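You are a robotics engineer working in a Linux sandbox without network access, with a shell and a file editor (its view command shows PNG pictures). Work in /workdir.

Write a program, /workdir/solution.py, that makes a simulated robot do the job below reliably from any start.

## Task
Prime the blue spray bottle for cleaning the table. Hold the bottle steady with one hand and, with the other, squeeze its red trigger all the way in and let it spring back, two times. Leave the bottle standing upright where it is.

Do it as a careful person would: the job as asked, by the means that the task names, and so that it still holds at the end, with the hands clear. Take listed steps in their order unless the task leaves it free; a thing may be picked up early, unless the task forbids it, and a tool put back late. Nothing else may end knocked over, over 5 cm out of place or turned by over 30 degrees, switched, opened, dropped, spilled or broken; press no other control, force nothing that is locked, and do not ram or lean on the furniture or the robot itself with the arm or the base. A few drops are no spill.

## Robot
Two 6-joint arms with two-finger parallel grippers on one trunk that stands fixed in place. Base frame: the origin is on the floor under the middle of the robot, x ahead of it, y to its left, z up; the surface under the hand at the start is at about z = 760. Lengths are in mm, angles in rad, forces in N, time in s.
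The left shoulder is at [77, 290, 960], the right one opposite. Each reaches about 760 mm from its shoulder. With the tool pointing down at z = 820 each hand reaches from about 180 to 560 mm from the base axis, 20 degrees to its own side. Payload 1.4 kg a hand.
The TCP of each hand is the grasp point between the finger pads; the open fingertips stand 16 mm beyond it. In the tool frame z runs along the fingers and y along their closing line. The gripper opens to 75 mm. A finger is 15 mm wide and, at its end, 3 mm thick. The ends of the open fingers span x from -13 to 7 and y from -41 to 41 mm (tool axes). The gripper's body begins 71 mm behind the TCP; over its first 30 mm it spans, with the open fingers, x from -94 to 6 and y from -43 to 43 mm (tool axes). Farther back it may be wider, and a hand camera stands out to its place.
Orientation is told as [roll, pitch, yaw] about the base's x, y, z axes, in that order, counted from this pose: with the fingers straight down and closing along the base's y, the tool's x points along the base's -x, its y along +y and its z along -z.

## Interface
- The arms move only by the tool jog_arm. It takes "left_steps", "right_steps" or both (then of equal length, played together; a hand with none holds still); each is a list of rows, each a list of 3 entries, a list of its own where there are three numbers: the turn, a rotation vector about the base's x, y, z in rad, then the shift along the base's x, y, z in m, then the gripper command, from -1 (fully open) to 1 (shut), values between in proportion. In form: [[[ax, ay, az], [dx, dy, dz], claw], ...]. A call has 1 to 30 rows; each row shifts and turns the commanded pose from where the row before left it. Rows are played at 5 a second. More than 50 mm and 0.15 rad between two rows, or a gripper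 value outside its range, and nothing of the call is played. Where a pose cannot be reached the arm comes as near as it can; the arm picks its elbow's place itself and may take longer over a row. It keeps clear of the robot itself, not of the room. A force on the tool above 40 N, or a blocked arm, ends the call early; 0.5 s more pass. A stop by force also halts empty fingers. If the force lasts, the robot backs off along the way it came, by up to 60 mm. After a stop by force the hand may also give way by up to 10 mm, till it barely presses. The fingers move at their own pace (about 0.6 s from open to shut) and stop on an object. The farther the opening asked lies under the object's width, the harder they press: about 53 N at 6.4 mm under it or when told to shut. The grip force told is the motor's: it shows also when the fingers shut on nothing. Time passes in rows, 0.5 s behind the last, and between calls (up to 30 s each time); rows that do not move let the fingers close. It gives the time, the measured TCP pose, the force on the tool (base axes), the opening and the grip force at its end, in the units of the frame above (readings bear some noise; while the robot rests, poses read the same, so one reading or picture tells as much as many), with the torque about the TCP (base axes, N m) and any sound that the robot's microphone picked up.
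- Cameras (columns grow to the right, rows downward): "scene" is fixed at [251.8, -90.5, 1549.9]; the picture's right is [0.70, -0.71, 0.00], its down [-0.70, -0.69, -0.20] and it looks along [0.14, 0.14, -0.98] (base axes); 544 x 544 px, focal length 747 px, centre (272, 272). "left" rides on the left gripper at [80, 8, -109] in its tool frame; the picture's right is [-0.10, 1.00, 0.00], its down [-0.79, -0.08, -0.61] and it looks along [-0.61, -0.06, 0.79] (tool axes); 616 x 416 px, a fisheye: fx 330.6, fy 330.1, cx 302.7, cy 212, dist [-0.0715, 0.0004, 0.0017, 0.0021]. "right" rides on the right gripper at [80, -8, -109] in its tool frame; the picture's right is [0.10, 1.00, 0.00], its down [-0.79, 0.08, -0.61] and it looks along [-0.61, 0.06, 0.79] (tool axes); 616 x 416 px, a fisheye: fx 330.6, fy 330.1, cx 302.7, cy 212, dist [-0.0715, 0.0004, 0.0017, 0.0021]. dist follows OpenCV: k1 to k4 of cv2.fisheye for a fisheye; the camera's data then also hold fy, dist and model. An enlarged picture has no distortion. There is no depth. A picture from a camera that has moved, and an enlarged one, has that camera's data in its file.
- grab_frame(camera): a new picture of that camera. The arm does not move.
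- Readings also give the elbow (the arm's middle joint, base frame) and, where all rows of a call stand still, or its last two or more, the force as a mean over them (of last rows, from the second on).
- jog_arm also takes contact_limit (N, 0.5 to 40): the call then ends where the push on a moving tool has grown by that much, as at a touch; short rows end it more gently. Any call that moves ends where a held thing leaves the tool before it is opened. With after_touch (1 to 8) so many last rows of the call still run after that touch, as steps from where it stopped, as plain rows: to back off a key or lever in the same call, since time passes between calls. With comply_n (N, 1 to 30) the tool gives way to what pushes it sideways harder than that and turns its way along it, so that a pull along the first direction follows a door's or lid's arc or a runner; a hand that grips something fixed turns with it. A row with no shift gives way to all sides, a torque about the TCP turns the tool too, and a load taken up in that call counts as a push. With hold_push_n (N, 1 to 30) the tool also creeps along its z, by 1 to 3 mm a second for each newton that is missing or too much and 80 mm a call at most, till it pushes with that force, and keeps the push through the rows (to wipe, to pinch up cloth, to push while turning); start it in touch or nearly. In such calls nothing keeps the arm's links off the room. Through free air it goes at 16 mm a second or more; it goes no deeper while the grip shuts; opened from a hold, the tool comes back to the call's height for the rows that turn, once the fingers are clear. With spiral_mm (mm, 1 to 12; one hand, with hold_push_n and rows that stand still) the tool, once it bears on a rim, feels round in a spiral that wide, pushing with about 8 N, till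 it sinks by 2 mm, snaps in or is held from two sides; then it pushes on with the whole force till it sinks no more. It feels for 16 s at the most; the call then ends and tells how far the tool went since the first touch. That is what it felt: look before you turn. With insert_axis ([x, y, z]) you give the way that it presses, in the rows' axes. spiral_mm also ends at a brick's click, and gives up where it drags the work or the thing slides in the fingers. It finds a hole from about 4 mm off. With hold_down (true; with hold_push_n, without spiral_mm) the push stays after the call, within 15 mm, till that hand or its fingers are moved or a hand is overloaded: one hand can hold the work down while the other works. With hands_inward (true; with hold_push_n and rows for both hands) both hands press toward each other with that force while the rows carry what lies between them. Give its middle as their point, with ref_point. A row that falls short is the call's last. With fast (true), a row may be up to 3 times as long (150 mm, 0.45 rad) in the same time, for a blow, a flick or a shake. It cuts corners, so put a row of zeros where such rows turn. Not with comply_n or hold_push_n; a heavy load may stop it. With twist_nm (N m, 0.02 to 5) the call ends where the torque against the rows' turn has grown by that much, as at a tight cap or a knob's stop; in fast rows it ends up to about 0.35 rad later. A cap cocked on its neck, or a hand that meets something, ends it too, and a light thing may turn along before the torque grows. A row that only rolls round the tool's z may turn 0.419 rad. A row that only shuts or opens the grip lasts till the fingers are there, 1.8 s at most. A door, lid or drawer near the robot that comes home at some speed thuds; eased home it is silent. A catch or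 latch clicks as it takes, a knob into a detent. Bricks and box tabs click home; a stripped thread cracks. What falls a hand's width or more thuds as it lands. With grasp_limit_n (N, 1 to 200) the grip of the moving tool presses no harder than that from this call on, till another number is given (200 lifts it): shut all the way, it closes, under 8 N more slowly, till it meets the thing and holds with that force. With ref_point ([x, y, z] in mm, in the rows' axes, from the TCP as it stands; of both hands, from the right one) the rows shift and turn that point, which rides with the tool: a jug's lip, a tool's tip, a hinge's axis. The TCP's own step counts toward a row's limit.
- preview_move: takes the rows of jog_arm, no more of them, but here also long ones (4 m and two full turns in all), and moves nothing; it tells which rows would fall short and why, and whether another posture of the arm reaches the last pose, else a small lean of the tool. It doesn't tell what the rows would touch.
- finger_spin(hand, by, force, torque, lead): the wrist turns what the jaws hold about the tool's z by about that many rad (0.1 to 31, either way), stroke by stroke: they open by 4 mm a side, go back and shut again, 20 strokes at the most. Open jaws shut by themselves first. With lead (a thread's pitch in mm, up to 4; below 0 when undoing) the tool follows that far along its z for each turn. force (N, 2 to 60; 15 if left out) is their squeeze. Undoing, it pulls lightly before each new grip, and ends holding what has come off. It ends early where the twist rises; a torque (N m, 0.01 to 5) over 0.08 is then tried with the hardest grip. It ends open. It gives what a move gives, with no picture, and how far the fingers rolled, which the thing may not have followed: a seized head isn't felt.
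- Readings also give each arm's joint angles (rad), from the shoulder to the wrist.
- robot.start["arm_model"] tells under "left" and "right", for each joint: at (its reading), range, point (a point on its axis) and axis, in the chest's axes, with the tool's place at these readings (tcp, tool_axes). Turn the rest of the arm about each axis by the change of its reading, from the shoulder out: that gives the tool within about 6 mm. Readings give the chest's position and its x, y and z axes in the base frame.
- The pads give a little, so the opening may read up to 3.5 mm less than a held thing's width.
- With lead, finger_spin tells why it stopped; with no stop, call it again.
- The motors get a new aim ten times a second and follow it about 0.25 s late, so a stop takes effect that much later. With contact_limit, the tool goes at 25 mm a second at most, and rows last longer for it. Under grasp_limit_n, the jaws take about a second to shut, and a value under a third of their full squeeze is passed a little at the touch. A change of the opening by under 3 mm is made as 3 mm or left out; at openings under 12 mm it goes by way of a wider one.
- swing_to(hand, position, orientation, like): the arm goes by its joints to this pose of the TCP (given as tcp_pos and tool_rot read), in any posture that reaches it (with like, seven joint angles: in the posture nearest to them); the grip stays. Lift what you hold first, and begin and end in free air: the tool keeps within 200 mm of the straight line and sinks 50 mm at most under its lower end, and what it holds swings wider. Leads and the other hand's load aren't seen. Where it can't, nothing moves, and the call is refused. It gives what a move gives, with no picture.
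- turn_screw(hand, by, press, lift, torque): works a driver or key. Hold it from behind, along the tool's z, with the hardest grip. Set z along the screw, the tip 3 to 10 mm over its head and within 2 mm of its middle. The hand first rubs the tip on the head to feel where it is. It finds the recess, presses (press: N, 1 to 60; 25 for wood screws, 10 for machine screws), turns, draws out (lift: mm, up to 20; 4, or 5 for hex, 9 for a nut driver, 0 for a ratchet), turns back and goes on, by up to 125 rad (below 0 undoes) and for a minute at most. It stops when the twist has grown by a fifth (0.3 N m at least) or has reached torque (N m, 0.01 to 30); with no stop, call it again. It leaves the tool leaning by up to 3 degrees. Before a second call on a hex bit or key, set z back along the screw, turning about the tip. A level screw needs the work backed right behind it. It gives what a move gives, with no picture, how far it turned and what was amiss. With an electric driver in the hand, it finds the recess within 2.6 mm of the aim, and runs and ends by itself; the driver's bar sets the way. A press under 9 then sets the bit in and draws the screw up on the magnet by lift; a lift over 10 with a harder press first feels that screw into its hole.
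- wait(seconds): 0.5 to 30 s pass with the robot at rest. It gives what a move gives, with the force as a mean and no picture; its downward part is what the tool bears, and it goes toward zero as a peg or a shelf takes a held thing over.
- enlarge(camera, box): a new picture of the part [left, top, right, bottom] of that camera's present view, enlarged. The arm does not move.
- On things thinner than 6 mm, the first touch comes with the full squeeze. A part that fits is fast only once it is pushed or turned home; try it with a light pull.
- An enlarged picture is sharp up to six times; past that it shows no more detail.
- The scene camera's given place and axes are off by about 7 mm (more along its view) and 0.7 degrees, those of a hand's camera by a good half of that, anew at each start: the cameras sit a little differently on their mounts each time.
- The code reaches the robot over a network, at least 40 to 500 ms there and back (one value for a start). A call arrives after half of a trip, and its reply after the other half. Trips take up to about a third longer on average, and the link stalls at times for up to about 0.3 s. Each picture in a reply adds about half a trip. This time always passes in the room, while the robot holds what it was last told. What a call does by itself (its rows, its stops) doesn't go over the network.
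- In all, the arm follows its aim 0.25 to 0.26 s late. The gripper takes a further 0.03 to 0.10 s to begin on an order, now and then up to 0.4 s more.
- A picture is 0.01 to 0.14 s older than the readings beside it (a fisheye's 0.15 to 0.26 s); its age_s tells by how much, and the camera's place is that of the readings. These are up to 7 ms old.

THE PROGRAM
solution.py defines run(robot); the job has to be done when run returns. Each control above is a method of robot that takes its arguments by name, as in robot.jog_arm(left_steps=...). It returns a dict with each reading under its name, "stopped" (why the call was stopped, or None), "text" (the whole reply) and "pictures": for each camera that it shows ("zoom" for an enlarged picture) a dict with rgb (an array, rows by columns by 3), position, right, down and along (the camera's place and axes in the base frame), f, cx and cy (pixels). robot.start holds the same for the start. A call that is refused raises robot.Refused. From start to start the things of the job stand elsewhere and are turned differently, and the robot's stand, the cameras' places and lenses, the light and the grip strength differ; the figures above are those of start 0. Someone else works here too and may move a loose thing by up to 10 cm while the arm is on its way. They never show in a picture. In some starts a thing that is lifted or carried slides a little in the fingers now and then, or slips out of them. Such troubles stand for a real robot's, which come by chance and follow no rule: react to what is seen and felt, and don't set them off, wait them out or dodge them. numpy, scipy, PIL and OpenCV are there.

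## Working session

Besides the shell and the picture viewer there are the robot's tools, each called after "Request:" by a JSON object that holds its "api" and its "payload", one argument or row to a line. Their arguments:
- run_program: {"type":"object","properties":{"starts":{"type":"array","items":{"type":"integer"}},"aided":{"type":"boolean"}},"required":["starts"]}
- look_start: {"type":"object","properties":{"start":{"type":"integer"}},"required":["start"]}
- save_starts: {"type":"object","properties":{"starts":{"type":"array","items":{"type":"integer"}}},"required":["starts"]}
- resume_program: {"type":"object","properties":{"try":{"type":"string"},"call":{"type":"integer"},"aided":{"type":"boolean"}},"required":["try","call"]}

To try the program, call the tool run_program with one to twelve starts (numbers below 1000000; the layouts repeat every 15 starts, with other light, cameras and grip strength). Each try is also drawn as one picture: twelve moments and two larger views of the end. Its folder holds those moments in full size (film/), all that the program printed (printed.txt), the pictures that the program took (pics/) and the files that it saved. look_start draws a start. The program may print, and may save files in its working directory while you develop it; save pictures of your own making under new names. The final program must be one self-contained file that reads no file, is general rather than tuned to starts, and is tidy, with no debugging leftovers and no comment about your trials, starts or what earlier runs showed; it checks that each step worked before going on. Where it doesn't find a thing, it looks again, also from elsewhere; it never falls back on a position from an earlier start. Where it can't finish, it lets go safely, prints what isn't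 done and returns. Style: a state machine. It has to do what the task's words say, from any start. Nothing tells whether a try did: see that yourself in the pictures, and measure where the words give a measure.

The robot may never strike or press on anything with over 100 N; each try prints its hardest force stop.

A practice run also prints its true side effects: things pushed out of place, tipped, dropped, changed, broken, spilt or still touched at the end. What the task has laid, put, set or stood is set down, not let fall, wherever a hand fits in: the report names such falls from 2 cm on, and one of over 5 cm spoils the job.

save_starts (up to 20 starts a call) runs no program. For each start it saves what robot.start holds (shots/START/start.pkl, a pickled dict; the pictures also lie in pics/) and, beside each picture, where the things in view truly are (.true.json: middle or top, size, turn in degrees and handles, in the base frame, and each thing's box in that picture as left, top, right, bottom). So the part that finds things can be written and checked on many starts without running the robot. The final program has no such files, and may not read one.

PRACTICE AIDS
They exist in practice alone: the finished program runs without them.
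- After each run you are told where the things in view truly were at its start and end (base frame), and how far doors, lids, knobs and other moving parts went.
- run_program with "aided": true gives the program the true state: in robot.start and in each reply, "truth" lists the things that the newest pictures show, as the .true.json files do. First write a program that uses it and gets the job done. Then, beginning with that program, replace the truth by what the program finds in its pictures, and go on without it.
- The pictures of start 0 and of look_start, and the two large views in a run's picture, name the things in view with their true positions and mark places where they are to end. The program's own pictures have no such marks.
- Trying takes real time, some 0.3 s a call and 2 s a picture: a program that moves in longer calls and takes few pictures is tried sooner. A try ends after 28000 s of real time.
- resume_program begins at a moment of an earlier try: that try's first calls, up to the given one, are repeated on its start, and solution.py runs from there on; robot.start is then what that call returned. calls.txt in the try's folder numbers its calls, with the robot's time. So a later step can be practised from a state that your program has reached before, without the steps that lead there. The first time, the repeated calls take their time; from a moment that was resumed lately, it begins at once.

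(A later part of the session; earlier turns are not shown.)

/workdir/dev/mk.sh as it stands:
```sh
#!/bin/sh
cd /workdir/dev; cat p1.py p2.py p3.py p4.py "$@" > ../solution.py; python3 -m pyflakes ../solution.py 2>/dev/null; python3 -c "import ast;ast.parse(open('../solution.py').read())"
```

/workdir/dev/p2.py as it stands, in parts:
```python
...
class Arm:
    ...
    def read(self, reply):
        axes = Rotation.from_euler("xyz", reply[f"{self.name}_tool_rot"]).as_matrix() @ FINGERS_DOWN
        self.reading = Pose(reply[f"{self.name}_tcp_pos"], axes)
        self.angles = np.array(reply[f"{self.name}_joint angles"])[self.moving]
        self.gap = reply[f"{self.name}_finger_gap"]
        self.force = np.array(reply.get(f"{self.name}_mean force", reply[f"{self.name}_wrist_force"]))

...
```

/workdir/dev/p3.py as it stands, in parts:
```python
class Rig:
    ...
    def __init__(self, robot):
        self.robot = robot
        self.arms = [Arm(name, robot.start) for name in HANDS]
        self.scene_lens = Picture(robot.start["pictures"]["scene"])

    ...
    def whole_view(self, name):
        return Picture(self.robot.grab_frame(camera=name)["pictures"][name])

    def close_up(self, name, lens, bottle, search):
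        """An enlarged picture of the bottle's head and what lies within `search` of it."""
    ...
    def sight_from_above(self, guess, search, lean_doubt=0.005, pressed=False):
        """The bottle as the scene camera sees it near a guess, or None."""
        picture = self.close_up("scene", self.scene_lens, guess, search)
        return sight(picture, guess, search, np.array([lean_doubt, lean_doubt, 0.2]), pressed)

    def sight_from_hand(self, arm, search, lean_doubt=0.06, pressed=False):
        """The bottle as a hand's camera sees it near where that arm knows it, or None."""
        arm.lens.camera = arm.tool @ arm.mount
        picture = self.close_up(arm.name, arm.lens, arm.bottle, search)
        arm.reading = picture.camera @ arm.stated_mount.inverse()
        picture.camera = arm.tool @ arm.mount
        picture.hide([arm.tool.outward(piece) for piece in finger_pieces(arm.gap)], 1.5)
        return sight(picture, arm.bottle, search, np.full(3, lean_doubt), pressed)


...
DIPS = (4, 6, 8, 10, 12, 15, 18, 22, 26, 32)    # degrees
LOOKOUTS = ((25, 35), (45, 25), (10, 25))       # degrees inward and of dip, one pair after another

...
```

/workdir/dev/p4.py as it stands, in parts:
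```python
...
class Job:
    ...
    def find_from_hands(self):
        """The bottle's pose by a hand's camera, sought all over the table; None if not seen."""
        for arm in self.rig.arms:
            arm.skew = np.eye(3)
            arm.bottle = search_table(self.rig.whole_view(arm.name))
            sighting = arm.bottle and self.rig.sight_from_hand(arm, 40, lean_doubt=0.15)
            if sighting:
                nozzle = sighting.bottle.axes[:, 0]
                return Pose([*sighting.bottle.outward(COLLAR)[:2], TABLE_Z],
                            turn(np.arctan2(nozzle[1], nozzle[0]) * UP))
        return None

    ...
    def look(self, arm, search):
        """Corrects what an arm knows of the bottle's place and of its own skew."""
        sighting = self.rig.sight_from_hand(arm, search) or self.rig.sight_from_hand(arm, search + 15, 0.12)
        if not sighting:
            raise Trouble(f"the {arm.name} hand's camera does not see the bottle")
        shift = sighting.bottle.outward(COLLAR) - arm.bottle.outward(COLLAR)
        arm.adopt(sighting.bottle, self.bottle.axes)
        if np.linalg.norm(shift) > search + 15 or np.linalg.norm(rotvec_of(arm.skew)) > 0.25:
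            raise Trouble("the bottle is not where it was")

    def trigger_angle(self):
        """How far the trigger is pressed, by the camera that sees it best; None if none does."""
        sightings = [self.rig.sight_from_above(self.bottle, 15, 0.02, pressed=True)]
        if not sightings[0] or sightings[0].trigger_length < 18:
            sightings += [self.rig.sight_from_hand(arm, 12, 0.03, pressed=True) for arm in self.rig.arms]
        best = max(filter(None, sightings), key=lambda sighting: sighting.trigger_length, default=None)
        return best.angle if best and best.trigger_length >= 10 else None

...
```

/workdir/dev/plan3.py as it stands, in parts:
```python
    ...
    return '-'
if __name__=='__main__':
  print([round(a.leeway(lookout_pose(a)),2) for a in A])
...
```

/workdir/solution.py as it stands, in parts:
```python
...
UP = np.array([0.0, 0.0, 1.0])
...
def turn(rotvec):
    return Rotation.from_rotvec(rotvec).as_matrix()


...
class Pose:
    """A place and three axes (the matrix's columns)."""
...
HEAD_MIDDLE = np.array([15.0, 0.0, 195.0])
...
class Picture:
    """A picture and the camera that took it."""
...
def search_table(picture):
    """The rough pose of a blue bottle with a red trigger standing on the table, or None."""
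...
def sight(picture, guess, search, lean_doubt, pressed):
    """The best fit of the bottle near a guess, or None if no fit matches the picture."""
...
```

View /workdir/m0.png

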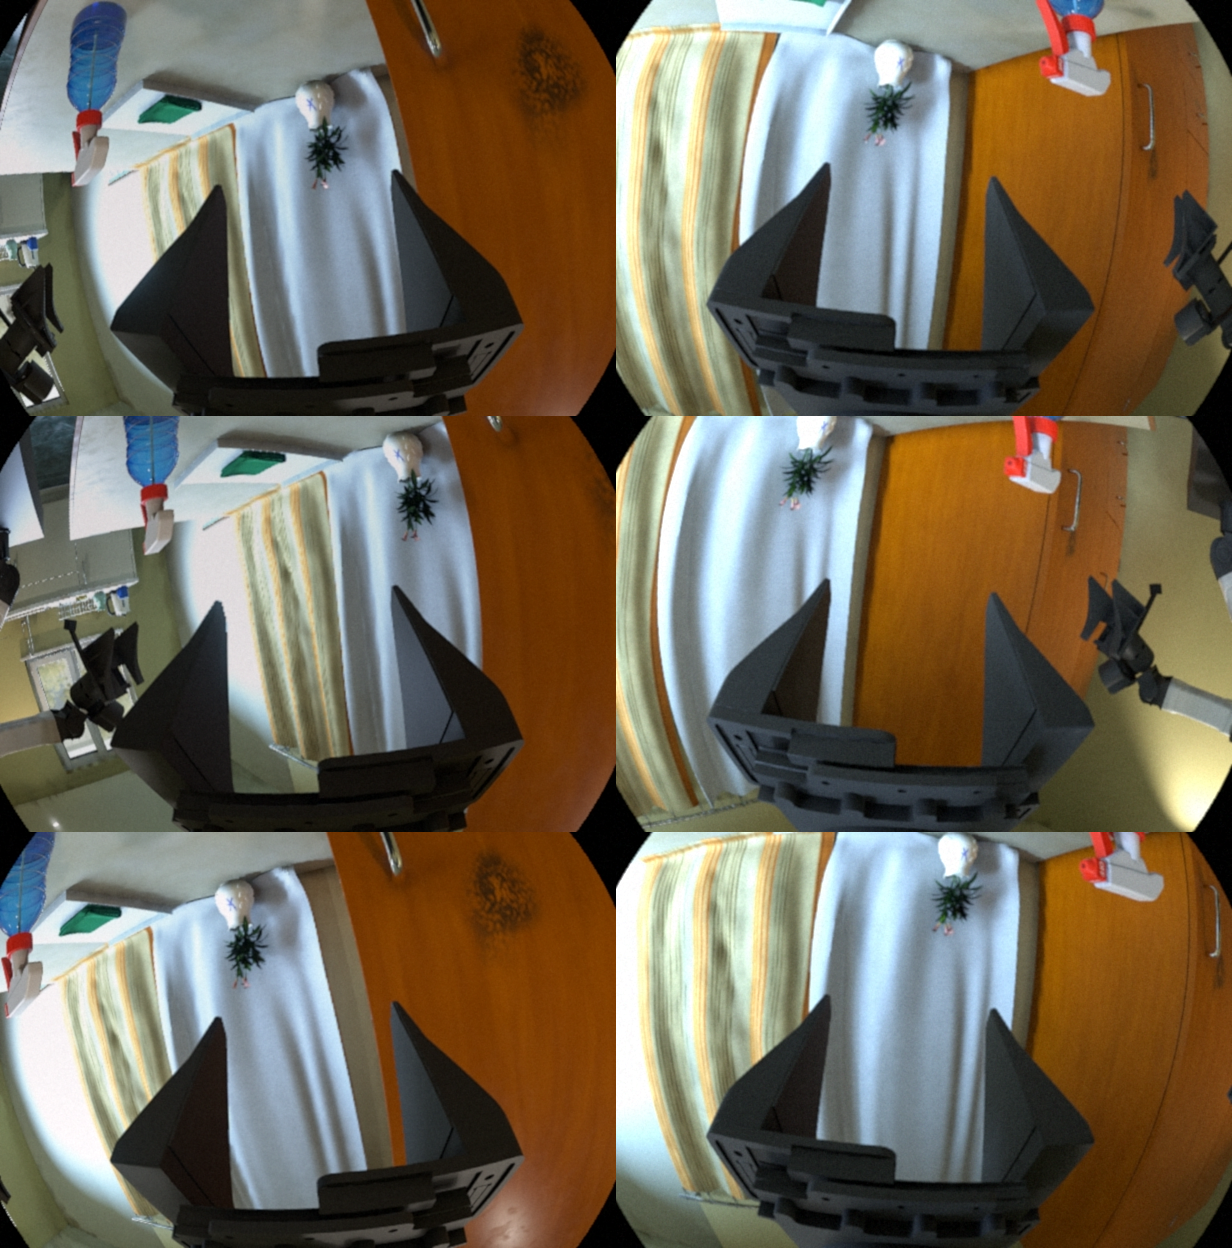

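```bash
cd /workdir; sed -i 's/LOOKOUTS = ((25, 35), (45, 25), (10, 25))/LOOKOUTS = ((25, 35), (50, 48), (10, 45))/' dev/p3.py; sh dev/mk.sh dbg.py gen.py; grep -B34 TROUBLE runs/016_start101/trace.txt | cut -c1-180
```

```text
   #15 t=23.8 left at [410.9   1.7 883.3] err [0.5 1.  2.7] [-0.3 -0.4  0.4] F [-2.5  1.8  3.3] gap 75.0
   #16 t=25.4 left at [411.    0.8 878.9] err [ 0.6  0.1 -1.7] [0.4 0.3 0.1] F [-1.8  1.5  1.4] gap 75.0
GRIP t=25.4 [60, 160] [6] [ 1.1 -0.1 -1. ] [0. 0. 0.]
   #18 see scene d=[ 0.7  0.1 -0.5] rot=[-0.   0.  -0.1] ang=0.0 m=1.00 n=/39 bottle=[413.0, 0.0, 848.0]/90.0/0 rigger=[413.0, -40.0, 951.0]/-0.0
AIM t=28.5 [60, 160] [6] [ 1.1 -0.1 -1. ] [0. 0. 0.]
   #19 see right d=[-12.8   8.2   8.1] rot=[-0.2 -0.3  1.5] ang=0.0 m=0.99 n=/53 
   #20 t=32.5 right at [ 391.7 -115.   944.2] err [-2.3 -0.8 -5.3] [0.3 1.  0.2] F [ 2.4 -0.6 -2.5] gap 75.0
   #21 t=34.1 right at [ 393.  -113.7  947.3] err [-1.   0.5 -2.2] [-0.   0.5  0.3] F [-0.3 -0.3 -4.4] gap 75.0
   #22 t=35.7 right at [ 394.8 -114.   950.3] err [0.8 0.2 0.8] [ 0.  -0.2 -0.2] F [ 0.6  0.1 -3.6] gap 75.0
   #23 see right d=[-0.8  1.9  1.7] rot=[ 0.4  0.2 -0.1] ang=0.0 m=0.95 n=/45 
   #25 t=41.0 right at [392.7 -87.6 950.2] err [-0.6 -0.3 -0.4] [ 0.2  0.1 -0.2] F [-3.6 -1.8  2. ] gap 0.0
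   #26 see right d=[-0.3  1.6  0.6] rot=[ 1.6 -0.9  0.3] ang=0.0 m=0.96 n=/31 
   #27 t=43.8 right at [394.4 -76.2 950.8] err [ 1.  -0.3  2.2] [-0.2 -0.6  0.1] F [ 0.2 -0.9  3.1] gap 0.0
   #28 t=45.4 right at [394.  -75.8 948.7] err [0.6 0.1 0.1] [ 0.1  0.1 -0.1] F [ 0.9 -0.3  2.5] gap 0.0
   #29 t=47.1 right at [382.5 -76.1 944.2] err [ 0.1 -0.2 -4.4] [-0.1  0.8  0. ] F [ 4.  -0.4 -2.7] gap 0.0
   #30 t=48.7 right at [381.9 -75.3 949.2] err [-0.5  0.6  0.6] [ 0.  -0.2  0.2] F [ 2.5 -0.5 -3. ] gap 0.0
PRESS t=48.7 [60, 160] [6, 4] [ 1.1 -0.1 -1. ] [-1.9  1.  -1.8]
   #31 TIP [ 54.3  -2.9 173.3] HOLD [-0.9 -1.6 -0.6  0.1  0.  -0.2] F [-0.1 -1.3 -0.1] [-1.3  1.4  3.2] 58.1
   #32 TIP [ 47.   -8.9 170.8] HOLD [-1.2 -4.  -0.1  0.2 -0.1 -0.9] F [-2.2 -1.4  1.4] [-1.3  2.7  1.9] 58.2
   #33 TIP [ 40.8  -7.8 168.7] HOLD [-0.9 -4.4  0.   0.3 -0.  -1. ] F [-3.4 -2.2  1.9] [-0.7  2.6  0.4] 58.2
   #34 TIP [ 32.7  -6.6 169.8] HOLD [-1.4 -5.   0.   0.4 -0.2 -1.3] F [-3.  -2.2  1.8] [-0.1  2.3  2.4] 58.2
   #35 TIP [ 23.8  -5.7 175.1] HOLD [-3.9 -9.6  0.1  0.3 -0.2 -2.6] F [-3.2 -2.3  1.1] [-0.3  2.   1.7] 58.2
   #36 see scene d=[ 0.7 -8.1 -7.3] rot=[ 0.7 -3.6  3.6] ang=3.3 m=0.82 n=/13 bottle=[411.0, -7.0, 848.0]/88.0/0 rigger=[410.0, -48.0, 951.0]/-0.0
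   #36 see scene d=[-0.9 -7.7 -3.2] rot=[ 0.5 -3.   2.3] ang=2.9 m=0.84 n=/16 bottle=[411.0, -7.0, 848.0]/88.0/0 rigger=[410.0, -48.0, 951.0]/-0.0
   #36 see scene d=[ 1.6 -8.3 -9.5] rot=[ 0.8 -3.6  3.9] ang=3.3 m=0.76 n=/12 bottle=[411.0, -7.0, 848.0]/88.0/0 rigger=[410.0, -48.0, 951.0]/-0.0
   #37 see left d=[ -3.6 -10.7   1.3] rot=[-1.6 -0.4 -0.8] ang=-3.7 m=0.60 n=/11 
   #37 see left d=[-5.  -9.7 -0.3] rot=[-1.4 -1.3 -1.1] ang=-1.3 m=0.65 n=/14 
   #37 see left d=[ -2.4 -11.5   2.7] rot=[-2.2  0.6  0.3] ang=10.2 m=0.49 n=/0 
   #38 see right d=[ 7.  -6.   0.9] rot=[-0.1  0.7 -1.2] ang=0.7 m=0.76 n=/28 
   #38 see right d=[ 6.5 -7.5  0.1] rot=[-0.2  0.8 -1.2] ang=1.2 m=0.75 n=/28 
   #38 see right d=[ 7.1 -5.7  1. ] rot=[ 0.   0.6 -1.2] ang=0.5 m=0.77 n=/28 
   #39 TIP [ 57.1  -0.2 174. ] HOLD [-0.9 -5.3  0.3 -0.2  0.1 -1.2] F [ 2.3  1.5 -2.5] [ 0.3 -0.9 -0.4] 58.2
   #40 t=70.3 left at [411.3   0.1 879.5] err [0.5 0.1 0.5] [-0.2 -0.1  0.3] F [ 1.8 -3.7 -4. ] gap 58.2
   #40 t=70.3 right at [382.8 -87.6 948.9] err [ 0.5 -1.7  0.3] [ 0.2 -0.   0. ] F [ 2.9  2.3 -1.5] gap 0.0
TROUBLE State.PRESS the trigger did not go all the way in
```

Request:
{"api": "run_program", "payload": {
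  "starts": [115,102,104,95,92,94],
  "aided": true
}}

```text
start 115: the program ran to its end; ended at 142 s after 86 calls; force stops 0; side effects: none; picture: runs/017_start115/film.png
truly, at the start (base frame, mm): spray bottle middle [347.0, -50.0, 848.0], turned 90.0 degrees; trigger middle [347.0, -90.0, 951.0], turned to -0.0 degrees (shut 0.0, open 22.0); nozzle middle [347.0, -97.0, 990.0], turned to 0.0 degrees (shut 0.0, open 90.0); spray head middle [347.0, -48.0, 885.0], turned 90.0 degrees; microfibre cloth middle [678.0, -301.0, 775.0], its own corners [[622.0, -238.0, 768.0], [619.0, -247.0, 774.0], [611.0, -249.0, 780.0], [627.0, -237.0, 785.0]], 28% lying open
truly, at the end (base frame, mm): spray bottle middle [350.0, -52.0, 848.0], turned 89.0 degrees; trigger middle [349.0, -92.0, 951.0], turned to -0.0 degrees (shut 0.0, open 22.0); nozzle middle [349.0, -98.0, 990.0], turned to 0.0 degrees (shut 0.0, open 90.0); spray head middle [350.0, -49.0, 885.0], turned 89.0 degrees; tall wardrobe door middle [452.0, 506.0, 1021.0], turned to 0.0 degrees (shut 0.0, open 100.0)
truly, parts that move: trigger turns from 0 (shut) to 22 (open) degrees: -0 at the start, -0 to 22 on the way, -0 at the end; nozzle turns from 0 (shut) to 90 (open) degrees: 0 at the start, 0 to 0 on the way, 0 at the end; tall wardrobe door turns from 0 (shut) to 100 (open) degrees: 0 at the start, 0 to 0 on the way, 0 at the end
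locate: no camera sees the bottle
Done: the trigger was squeezed 2 times and the bottle stands upright.

start 102: the program ran to its end; ended at 107 s after 81 calls; force stops 0; side effects: none; picture: runs/017_start102/film.png
truly, at the start (base frame, mm): spray bottle middle [366.0, 0.0, 848.0], turned 90.0 degrees; trigger middle [366.0, -40.0, 951.0], turned to -0.0 degrees (shut 0.0, open 22.0); nozzle middle [366.0, -47.0, 990.0], turned to 0.0 degrees (shut 0.0, open 90.0); spray head middle [366.0, 2.0, 885.0], turned 90.0 degrees
truly, at the end (base frame, mm): spray bottle middle [365.0, 2.0, 848.0], turned 93.0 degrees; trigger middle [368.0, -39.0, 951.0], turned to -0.0 degrees (shut 0.0, open 22.0); nozzle middle [368.0, -45.0, 990.0], turned to 0.0 degrees (shut 0.0, open 90.0); spray head middle [365.0, 4.0, 885.0], turned 93.0 degrees; tall wardrobe door middle [452.0, 556.0, 1021.0], turned to 0.0 degrees (shut 0.0, open 100.0)
truly, parts that move: trigger turns from 0 (shut) to 22 (open) degrees: -0 at the start, -0 to 22 on the way, -0 at the end; nozzle turns from 0 (shut) to 90 (open) degrees: 0 at the start, 0 to 0 on the way, 0 at the end; tall wardrobe door turns from 0 (shut) to 100 (open) degrees: 0 at the start, 0 to 0 on the way, 0 at the end
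Done: the trigger was squeezed 2 times and the bottle stands upright.

start 104: the program crashed; ended at 109 s after 74 calls; force stops 0; side effects: none; picture: runs/017_start104/film.png
truly, at the start (base frame, mm): spray bottle middle [363.0, 50.0, 848.0], turned 90.0 degrees; trigger middle [363.0, 10.0, 951.0], turned to -0.0 degrees (shut 0.0, open 22.0); spray head middle [363.0, 52.0, 885.0], turned 90.0 degrees; nozzle middle [363.0, 3.0, 990.0], turned to 0.0 degrees (shut 0.0, open 90.0)
truly, at the end (base frame, mm): spray bottle middle [363.0, 50.0, 848.0], turned 88.0 degrees; trigger middle [361.0, 9.0, 951.0], turned to -0.0 degrees (shut 0.0, open 22.0); spray head middle [363.0, 52.0, 885.0], turned 88.0 degrees; nozzle middle [361.0, 3.0, 990.0], turned to 0.0 degrees (shut 0.0, open 90.0); tall wardrobe door middle [502.0, 606.0, 1021.0], turned to 0.0 degrees (shut 0.0, open 100.0)
truly, parts that move: trigger turns from 0 (shut) to 22 (open) degrees: -0 at the start, -0 to 22 on the way, -0 at the end; nozzle turns from 0 (shut) to 90 (open) degrees: 0 at the start, 0 to 0 on the way, 0 at the end; tall wardrobe door turns from 0 (shut) to 100 (open) degrees: 0 at the start, 0 to 0 on the way, 0 at the end
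Traceback (most recent call last):
  File "solution.py", line 1090, in run
    try: _run(SPY)
         ~~~~^^^^^
  File "solution.py", line 1148, in _run
    try: state=getattr(job,state.value)()
               ~~~~~~~~~~~~~~~~~~~~~~~~^^
  File "solution.py", line 1079, in g
    say(name.upper(),f't={SPY.t}',[int(h) for h in j.headings.values()],list(j.dips.values()),*[np.degrees(rotvec_of(a.skew)) for a in j.rig.arms]); return f(j)
                                                                                                                                                            ~^^^
  File "solution.py", line 1021, in verify
    elif self.trigger_stuck():
         ~~~~~~~~~~~~~~~~~~^^
  File "solution.py", line 814, in trigger_stuck
    angle = self.trigger_angle()
  File "solution.py", line 809, in trigger_angle
    sightings += [self.rig.sight_from_hand(arm, 12, 0.03, pressed=True) for arm in self.rig.arms]
                  ~~~~~~~~~~~~~~~~~~~~~~~~^^^^^^^^^^^^^^^^^^^^^^^^^^^^^
  File "solution.py", line 611, in sight_from_hand
    picture = self.close_up(arm.name, arm.lens, arm.bottle, search)
  File "solution.py", line 596, in close_up
    pixels = lens.project(bottle.outward(HEAD_MIDDLE) + (55 + search) * ways).clip(0, lens.size)
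                          ^^^^^^^^^^^^^^
AttributeError: 'NoneType' object has no attribute 'outward'

start 95: the program ran to its end; ended at 113 s after 73 calls; force stops 0; side effects: none; picture: runs/017_start95/film.png
truly, at the start (base frame, mm): spray bottle middle [404.0, -50.0, 848.0], turned 90.0 degrees; trigger middle [404.0, -90.0, 951.0], turned to -0.0 degrees (shut 0.0, open 22.0); nozzle middle [404.0, -97.0, 990.0], turned to 0.0 degrees (shut 0.0, open 90.0); spray head middle [404.0, -48.0, 885.0], turned 90.0 degrees
truly, at the end (base frame, mm): spray bottle middle [406.0, -47.0, 848.0], turned 91.0 degrees; trigger middle [407.0, -87.0, 951.0], turned to -0.0 degrees (shut 0.0, open 22.0); nozzle middle [407.0, -94.0, 990.0], turned to 0.0 degrees (shut 0.0, open 90.0); spray head middle [406.0, -45.0, 885.0], turned 91.0 degrees; tall wardrobe door middle [502.0, 506.0, 1021.0], turned to 0.0 degrees (shut 0.0, open 100.0)
truly, parts that move: trigger turns from 0 (shut) to 22 (open) degrees: -0 at the start, -0 to 22 on the way, -0 at the end; nozzle turns from 0 (shut) to 90 (open) degrees: 0 at the start, 0 to 0 on the way, 0 at the end; tall wardrobe door turns from 0 (shut) to 100 (open) degrees: 0 at the start, 0 to 0 on the way, 0 at the end
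Done: the trigger was squeezed 2 times and the bottle stands upright.

start 92: the program ran to its end; ended at 109 s after 79 calls; force stops 0; side effects: none; picture: runs/017_start92/film.png
truly, at the start (base frame, mm): spray bottle middle [538.0, 0.0, 848.0], turned 90.0 degrees; trigger middle [538.0, -40.0, 951.0], turned to -0.0 degrees (shut 0.0, open 22.0); spray head middle [538.0, 2.0, 885.0], turned 90.0 degrees; nozzle middle [538.0, -47.0, 990.0], turned to 0.0 degrees (shut 0.0, open 90.0); microfibre cloth middle [628.0, -251.0, 775.0], its own corners [[572.0, -188.0, 768.0], [569.0, -197.0, 774.0], [561.0, -199.0, 780.0], [577.0, -187.0, 785.0]], 28% lying open; tray middle [663.0, -285.0, 772.0], turned -90.0 degrees; tall wardrobe door middle [402.0, 556.0, 1021.0], turned to 0.0 degrees (shut 0.0, open 100.0)
truly, at the end (base frame, mm): spray bottle middle [539.0, -2.0, 848.0], turned 90.0 degrees; trigger middle [539.0, -42.0, 951.0], turned to -0.0 degrees (shut 0.0, open 22.0); nozzle middle [539.0, -48.0, 990.0], turned to 0.0 degrees (shut 0.0, open 90.0); tall wardrobe door middle [402.0, 556.0, 1021.0], turned to 0.0 degrees (shut 0.0, open 100.0); spray head middle [539.0, 1.0, 885.0], turned 90.0 degrees
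truly, parts that move: trigger turns from 0 (shut) to 22 (open) degrees: -0 at the start, -0 to 22 on the way, -0 at the end; nozzle turns from 0 (shut) to 90 (open) degrees: 0 at the start, 0 to 0 on the way, 0 at the end; tall wardrobe door turns from 0 (shut) to 100 (open) degrees: 0 at the start, 0 to 0 on the way, 0 at the end
Done: the trigger was squeezed 2 times and the bottle stands upright.

start 94: the program ran to its end; ended at 145 s after 79 calls; force stops 0; side effects: none; picture: runs/017_start94/film.png
truly, at the start (base frame, mm): spray bottle middle [500.0, 178.0, 848.0], turned 90.0 degrees; trigger middle [500.0, 138.0, 951.0], turned to -0.0 degrees (shut 0.0, open 22.0); spray head middle [500.0, 180.0, 885.0], turned 90.0 degrees; nozzle middle [500.0, 131.0, 990.0], turned to 0.0 degrees (shut 0.0, open 90.0); tall wardrobe door middle [452.0, 556.0, 1021.0], turned to 0.0 degrees (shut 0.0, open 100.0)
truly, at the end (base frame, mm): spray bottle middle [501.0, 177.0, 848.0], turned 91.0 degrees; trigger middle [501.0, 137.0, 951.0], turned to -0.0 degrees (shut 0.0, open 22.0); spray head middle [501.0, 180.0, 885.0], turned 91.0 degrees; nozzle middle [501.0, 131.0, 990.0], turned to 0.0 degrees (shut 0.0, open 90.0); tall wardrobe door middle [452.0, 556.0, 1021.0], turned to 0.0 degrees (shut 0.0, open 100.0)
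truly, parts that move: trigger turns from 0 (shut) to 22 (open) degrees: -0 at the start, -0 to 22 on the way, -0 at the end; nozzle turns from 0 (shut) to 90 (open) degrees: 0 at the start, 0 to 0 on the way, 0 at the end; tall wardrobe door turns from 0 (shut) to 100 (open) degrees: 0 at the start, 0 to 0 on the way, 0 at the end
locate: no camera sees the bottle
Done: the trigger was squeezed 2 times and the bottle stands upright.
```

```bash
cd /workdir/dev; python3 - <<'E'
def sub(f,a,b):
    s=open(f).read(); assert s.count(a)==1,(f,a,s.count(a)); open(f,'w').write(s.replace(a,b))
sub('p2.py' if 'def sight_from_hand' in open('p2.py').read() else 'p3.py','''    def sight_from_hand(self, arm, search, lean_doubt=0.06, pressed=False):
        """The bottle as a hand's camera sees it near where that arm knows it, or None."""
        arm.lens.camera = arm.tool @ arm.mount
        picture = self.close_up(arm.name, arm.lens, arm.bottle, search)
''','''    def sight_from_hand(self, arm, guess, search, lean_doubt=0.06, pressed=False):
        """The bottle as a hand's camera sees it near a guess, or None."""
        arm.lens.camera = arm.tool @ arm.mount
        picture = self.close_up(arm.name, arm.lens, guess, search)
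''')
sub('p3.py','sight(picture, arm.bottle, search,','sight(picture, guess, search,')
sub('p4.py','''            arm.skew = np.eye(3)
            arm.bottle = search_table(self.rig.whole_view(arm.name))
            sighting = arm.bottle and self.rig.sight_from_hand(arm, 40, lean_doubt=0.15)
''','''            rough = search_table(self.rig.whole_view(arm.name))
            sighting = rough and self.rig.sight_from_hand(arm, rough, 40, lean_doubt=0.15)
''')
sub('p4.py','''        sighting = self.rig.sight_from_hand(arm, search) or self.rig.sight_from_hand(arm, search + 15, 0.12)
''','''        sighting = (self.rig.sight_from_hand(arm, arm.bottle, search)
                    or self.rig.sight_from_hand(arm, arm.bottle, search + 15, lean_doubt=0.12))
''')
sub('p4.py','''        sightings = [self.rig.sight_from_above(self.bottle, 15, 0.02, pressed=True)]
''','''        sightings = [self.rig.sight_from_above(self.bottle, 15, lean_doubt=0.02, pressed=True)]
''')
sub('p4.py','''            sightings += [self.rig.sight_from_hand(arm, 12, 0.03, pressed=True) for arm in self.rig.arms]
''','''            sightings += [self.rig.sight_from_hand(arm, arm.bottle, 12, lean_doubt=0.03, pressed=True)
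                          for arm in self.rig.arms]
''')
E
cd ..; sh dev/mk.sh; cat > /tmp/fz.py <<'E'
import pickle,sys,traceback,warnings,collections
sys.path.insert(0,'/workdir')
from solution import *
from multiprocessing import Pool
def one(seed):
    rng=np.random.default_rng(seed)
    st=pickle.load(open(f'/workdir/shots/{seed%30}/start.pkl','rb'))
    P=Picture(st['pictures'][['scene','left','right'][seed%3]])
    k=seed//3%4
    if k==0: P.rgb=np.zeros_like(P.rgb)
    if k==1: P.rgb=np.full_like(P.rgb,0)+np.array([200,20,20],np.uint8)
    ax=turn(rng.uniform(-3,3)*UP)
    place=P.camera.place+rng.normal(size=3)*rng.choice([15,60,300])-ax@HEAD_MIDDLE
    try:
        search_table(P)
        r=sight(P,Pose(place,ax),rng.choice([12,15,50]),np.full(3,.06),bool(seed%2))
        return 'seen' if r else 'none'
    except Exception as e:
        return repr(e)[:80]+' '+traceback.format_exc().splitlines()[-3][:100]+' d=%d'%np.linalg.norm(place+ax@HEAD_MIDDLE-P.camera.place)
if __name__=='__main__':
    with Pool() as p: print(*collections.Counter(p.map(one,range(180))).items(),sep='\n')
E
nproc; time OMP_NUM_THREADS=1 timeout 550 python3 /tmp/fz.py
```

```text
2
('none', 180)
real	3m37.077s
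user	5m18.871s
sys	1m25.273s
```

```bash
cd /workdir; sh dev/mk.sh; wc -l solution.py; awk 'length>110{print FILENAME": "FNR": "length}' solution.py; python3 - <<'E'
import ast,re,collections
s=open('/workdir/solution.py').read()
t=ast.parse(s)
names=set()
for n in ast.walk(t):
    if isinstance(n,(ast.FunctionDef,ast.ClassDef)): names.add(n.name)
    if isinstance(n,ast.Name) and isinstance(n.ctx,ast.Store): names.add(n.id)
    if isinstance(n,ast.Attribute) and isinstance(n.ctx,ast.Store): names.add(n.attr)
    if isinstance(n,ast.arg): names.add(n.arg)
    if isinstance(n,ast.alias): names.add(n.asname or n.name)
print([n for n in names if len(re.findall(r'\b'+re.escape(n)+r'\b',s))<2])
E
grep -n -i "open(\|pickle\|truth\|debug" solution.py
```

```text
1035 solution.py
['__matmul__', 'run']
```

Request:
{"api": "run_program", "payload": {
  "starts": [210,211,212,213,214,215,216,217]
}}

```text
start 210: the program ran to its end; ended at 95 s after 61 calls; force stops 0; side effects: none; picture: runs/018_start210/film.png
truly, at the start (base frame, mm): spray bottle middle [450.0, 5.0, 848.0], turned 90.0 degrees; trigger middle [450.0, -35.0, 951.0], turned to -0.0 degrees (shut 0.0, open 22.0); nozzle middle [450.0, -42.0, 990.0], turned to 0.0 degrees (shut 0.0, open 90.0); spray head middle [450.0, 7.0, 885.0], turned 90.0 degrees; microfibre cloth middle [628.0, -201.0, 775.0], its own corners [[572.0, -138.0, 768.0], [569.0, -147.0, 774.0], [561.0, -149.0, 780.0], [577.0, -137.0, 785.0]], 28% lying open; tray middle [663.0, -235.0, 772.0], turned -90.0 degrees
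truly, at the end (base frame, mm): spray bottle middle [450.0, 4.0, 848.0], turned 89.0 degrees; trigger middle [450.0, -36.0, 951.0], turned to -0.0 degrees (shut 0.0, open 22.0); nozzle middle [450.0, -42.0, 990.0], turned to 0.0 degrees (shut 0.0, open 90.0); spray head middle [450.0, 7.0, 885.0], turned 89.0 degrees; tall wardrobe door middle [402.0, 606.0, 1021.0], turned to 0.0 degrees (shut 0.0, open 100.0)
truly, parts that move: trigger turns from 0 (shut) to 22 (open) degrees: -0 at the start, -0 to 22 on the way, -0 at the end; nozzle turns from 0 (shut) to 90 (open) degrees: 0 at the start, 0 to 0 on the way, 0 at the end; tall wardrobe door turns from 0 (shut) to 100 (open) degrees: 0 at the start, 0 to 0 on the way, 0 at the end
Done: the trigger was squeezed 2 times and the bottle stands upright.

start 211: the program ran to its end; ended at 115 s after 69 calls; force stops 0; side effects: none; picture: runs/018_start211/film.png
truly, at the start (base frame, mm): spray bottle middle [500.0, 198.0, 848.0], turned 90.0 degrees; trigger middle [500.0, 158.0, 951.0], turned to -0.0 degrees (shut 0.0, open 22.0); spray head middle [500.0, 200.0, 885.0], turned 90.0 degrees; nozzle middle [500.0, 151.0, 990.0], turned to 0.0 degrees (shut 0.0, open 90.0); tall wardrobe door middle [452.0, 606.0, 1021.0], turned to 0.0 degrees (shut 0.0, open 100.0)
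truly, at the end (base frame, mm): spray bottle middle [500.0, 196.0, 848.0], turned 91.0 degrees; trigger middle [501.0, 156.0, 951.0], turned to -0.0 degrees (shut 0.0, open 22.0); spray head middle [500.0, 199.0, 885.0], turned 91.0 degrees; nozzle middle [501.0, 150.0, 990.0], turned to 0.0 degrees (shut 0.0, open 90.0); tall wardrobe door middle [452.0, 606.0, 1021.0], turned to 0.0 degrees (shut 0.0, open 100.0)
truly, parts that move: trigger turns from 0 (shut) to 22 (open) degrees: -0 at the start, -0 to 22 on the way, -0 at the end; nozzle turns from 0 (shut) to 90 (open) degrees: 0 at the start, 0 to 0 on the way, 0 at the end; tall wardrobe door turns from 0 (shut) to 100 (open) degrees: 0 at the start, 0 to 0 on the way, 0 at the end
Done: the trigger was squeezed 2 times and the bottle stands upright.

start 212: the program ran to its end; ended at 106 s after 65 calls; force stops 0; side effects: none; picture: runs/018_start212/film.png
truly, at the start (base frame, mm): spray bottle middle [538.0, 0.0, 848.0], turned 90.0 degrees; trigger middle [538.0, -40.0, 951.0], turned to -0.0 degrees (shut 0.0, open 22.0); nozzle middle [538.0, -47.0, 990.0], turned to 0.0 degrees (shut 0.0, open 90.0); spray head middle [538.0, 2.0, 885.0], turned 90.0 degrees; microfibre cloth middle [628.0, -251.0, 775.0], its own corners [[572.0, -188.0, 768.0], [569.0, -197.0, 774.0], [561.0, -199.0, 780.0], [577.0, -187.0, 785.0]], 28% lying open
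truly, at the end (base frame, mm): spray bottle middle [537.0, -3.0, 848.0], turned 90.0 degrees; trigger middle [537.0, -43.0, 951.0], turned to -0.0 degrees (shut 0.0, open 22.0); nozzle middle [537.0, -50.0, 990.0], turned to 0.0 degrees (shut 0.0, open 90.0); tall wardrobe door middle [402.0, 556.0, 1021.0], turned to 0.0 degrees (shut 0.0, open 100.0); spray head middle [537.0, 0.0, 885.0], turned 90.0 degrees
truly, parts that move: trigger turns from 0 (shut) to 22 (open) degrees: -0 at the start, -0 to 22 on the way, -0 at the end; nozzle turns from 0 (shut) to 90 (open) degrees: 0 at the start, 0 to 0 on the way, 0 at the end; tall wardrobe door turns from 0 (shut) to 100 (open) degrees: 0 at the start, 0 to 0 on the way, 0 at the end
Done: the trigger was squeezed 2 times and the bottle stands upright.

start 213: the program ran to its end; ended at 94 s after 63 calls; force stops 0; side effects: none; picture: runs/018_start213/film.png
truly, at the start (base frame, mm): spray bottle middle [431.0, 0.0, 848.0], turned 90.0 degrees; trigger middle [431.0, -40.0, 951.0], turned to -0.0 degrees (shut 0.0, open 22.0); nozzle middle [431.0, -47.0, 990.0], turned to 0.0 degrees (shut 0.0, open 90.0); spray head middle [431.0, 2.0, 885.0], turned 90.0 degrees; microfibre cloth middle [678.0, -251.0, 775.0], its own corners [[622.0, -188.0, 768.0], [619.0, -197.0, 774.0], [611.0, -199.0, 780.0], [627.0, -187.0, 785.0]], 28% lying open; tray middle [713.0, -285.0, 772.0], turned -90.0 degrees; tall wardrobe door middle [452.0, 556.0, 1021.0], turned to 0.0 degrees (shut 0.0, open 100.0)
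truly, at the end (base frame, mm): spray bottle middle [432.0, 1.0, 848.0], turned 91.0 degrees; trigger middle [433.0, -39.0, 951.0], turned to -0.0 degrees (shut 0.0, open 22.0); nozzle middle [433.0, -45.0, 990.0], turned to 0.0 degrees (shut 0.0, open 90.0); spray head middle [432.0, 4.0, 885.0], turned 91.0 degrees; tall wardrobe door middle [452.0, 556.0, 1021.0], turned to 0.0 degrees (shut 0.0, open 100.0)
truly, parts that move: trigger turns from 0 (shut) to 22 (open) degrees: -0 at the start, -0 to 22 on the way, -0 at the end; nozzle turns from 0 (shut) to 90 (open) degrees: 0 at the start, 0 to 0 on the way, 0 at the end; tall wardrobe door turns from 0 (shut) to 100 (open) degrees: 0 at the start, 0 to 0 on the way, 0 at the end
Done: the trigger was squeezed 2 times and the bottle stands upright.

start 214: the program ran to its end; ended at 97 s after 66 calls; force stops 0; side effects: none; picture: runs/018_start214/film.png
truly, at the start (base frame, mm): spray bottle middle [500.0, 178.0, 848.0], turned 90.0 degrees; trigger middle [500.0, 138.0, 951.0], turned to -0.0 degrees (shut 0.0, open 22.0); spray head middle [500.0, 180.0, 885.0], turned 90.0 degrees; nozzle middle [500.0, 131.0, 990.0], turned to 0.0 degrees (shut 0.0, open 90.0); tall wardrobe door middle [452.0, 556.0, 1021.0], turned to 0.0 degrees (shut 0.0, open 100.0)
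truly, at the end (base frame, mm): spray bottle middle [499.0, 178.0, 848.0], turned 88.0 degrees; trigger middle [497.0, 138.0, 951.0], turned to -0.0 degrees (shut 0.0, open 22.0); spray head middle [499.0, 180.0, 885.0], turned 88.0 degrees; nozzle middle [497.0, 131.0, 990.0], turned to 0.0 degrees (shut 0.0, open 90.0); tall wardrobe door middle [452.0, 556.0, 1021.0], turned to 0.0 degrees (shut 0.0, open 100.0)
truly, parts that move: trigger turns from 0 (shut) to 22 (open) degrees: -0 at the start, -0 to 22 on the way, -0 at the end; nozzle turns from 0 (shut) to 90 (open) degrees: 0 at the start, 0 to 0 on the way, 0 at the end; tall wardrobe door turns from 0 (shut) to 100 (open) degrees: 0 at the start, 0 to 0 on the way, 0 at the end
Done: the trigger was squeezed 2 times and the bottle stands upright.

start 215: the program ran to its end; ended at 102 s after 64 calls; force stops 0; side effects: none; picture: runs/018_start215/film.png
truly, at the start (base frame, mm): spray bottle middle [404.0, -50.0, 848.0], turned 90.0 degrees; trigger middle [404.0, -90.0, 951.0], turned to -0.0 degrees (shut 0.0, open 22.0); spray head middle [404.0, -48.0, 885.0], turned 90.0 degrees; nozzle middle [404.0, -97.0, 990.0], turned to 0.0 degrees (shut 0.0, open 90.0)
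truly, at the end (base frame, mm): spray bottle middle [406.0, -49.0, 848.0], turned 91.0 degrees; trigger middle [406.0, -89.0, 951.0], turned to -0.0 degrees (shut 0.0, open 22.0); nozzle middle [406.0, -95.0, 990.0], turned to 0.0 degrees (shut 0.0, open 90.0); spray head middle [406.0, -46.0, 885.0], turned 91.0 degrees; tall wardrobe door middle [502.0, 506.0, 1021.0], turned to 0.0 degrees (shut 0.0, open 100.0)
truly, parts that move: trigger turns from 0 (shut) to 22 (open) degrees: -0 at the start, -0 to 22 on the way, -0 at the end; nozzle turns from 0 (shut) to 90 (open) degrees: 0 at the start, 0 to 0 on the way, 0 at the end; tall wardrobe door turns from 0 (shut) to 100 (open) degrees: 0 at the start, 0 to 0 on the way, 0 at the end
Done: the trigger was squeezed 2 times and the bottle stands upright.

start 216: the program ran to its end; ended at 97 s after 65 calls; force stops 0; side effects: none; picture: runs/018_start216/film.png
truly, at the start (base frame, mm): spray bottle middle [500.0, 58.0, 848.0], turned 90.0 degrees; trigger middle [500.0, 18.0, 951.0], turned to -0.0 degrees (shut 0.0, open 22.0); nozzle middle [500.0, 11.0, 990.0], turned to 0.0 degrees (shut 0.0, open 90.0); spray head middle [500.0, 60.0, 885.0], turned 90.0 degrees; tall wardrobe door middle [452.0, 506.0, 1021.0], turned to 0.0 degrees (shut 0.0, open 100.0)
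truly, at the end (base frame, mm): spray bottle middle [499.0, 55.0, 848.0], turned 90.0 degrees; trigger middle [499.0, 15.0, 951.0], turned to -0.0 degrees (shut 0.0, open 22.0); spray head middle [499.0, 58.0, 885.0], turned 90.0 degrees; tall wardrobe door middle [452.0, 506.0, 1021.0], turned to 0.0 degrees (shut 0.0, open 100.0); nozzle middle [499.0, 9.0, 990.0], turned to 0.0 degrees (shut 0.0, open 90.0)
truly, parts that move: trigger turns from 0 (shut) to 22 (open) degrees: -0 at the start, -0 to 22 on the way, -0 at the end; nozzle turns from 0 (shut) to 90 (open) degrees: 0 at the start, 0 to 0 on the way, 0 at the end; tall wardrobe door turns from 0 (shut) to 100 (open) degrees: 0 at the start, 0 to 0 on the way, 0 at the end
Done: the trigger was squeezed 2 times and the bottle stands upright.

start 217: the program ran to its end; ended at 99 s after 68 calls; force stops 0; side effects: none; picture: runs/018_start217/film.png
truly, at the start (base frame, mm): spray bottle middle [426.0, 50.0, 848.0], turned 90.0 degrees; trigger middle [426.0, 10.0, 951.0], turned to -0.0 degrees (shut 0.0, open 22.0); spray head middle [426.0, 52.0, 885.0], turned 90.0 degrees; nozzle middle [426.0, 3.0, 990.0], turned to 0.0 degrees (shut 0.0, open 90.0); tall wardrobe door middle [452.0, 606.0, 1021.0], turned to 0.0 degrees (shut 0.0, open 100.0)
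truly, at the end (base frame, mm): spray bottle middle [426.0, 49.0, 848.0], turned 90.0 degrees; trigger middle [426.0, 8.0, 951.0], turned to -0.0 degrees (shut 0.0, open 22.0); spray head middle [426.0, 51.0, 885.0], turned 90.0 degrees; nozzle middle [426.0, 2.0, 990.0], turned to 0.0 degrees (shut 0.0, open 90.0); tall wardrobe door middle [452.0, 606.0, 1021.0], turned to 0.0 degrees (shut 0.0, open 100.0)
truly, parts that move: trigger turns from 0 (shut) to 22 (open) degrees: -0 at the start, -0 to 22 on the way, -0 at the end; nozzle turns from 0 (shut) to 90 (open) degrees: 0 at the start, 0 to 0 on the way, 0 at the end; tall wardrobe door turns from 0 (shut) to 100 (open) degrees: 0 at the start, 0 to 0 on the way, 0 at the end
Done: the trigger was squeezed 2 times and the bottle stands upright.
```

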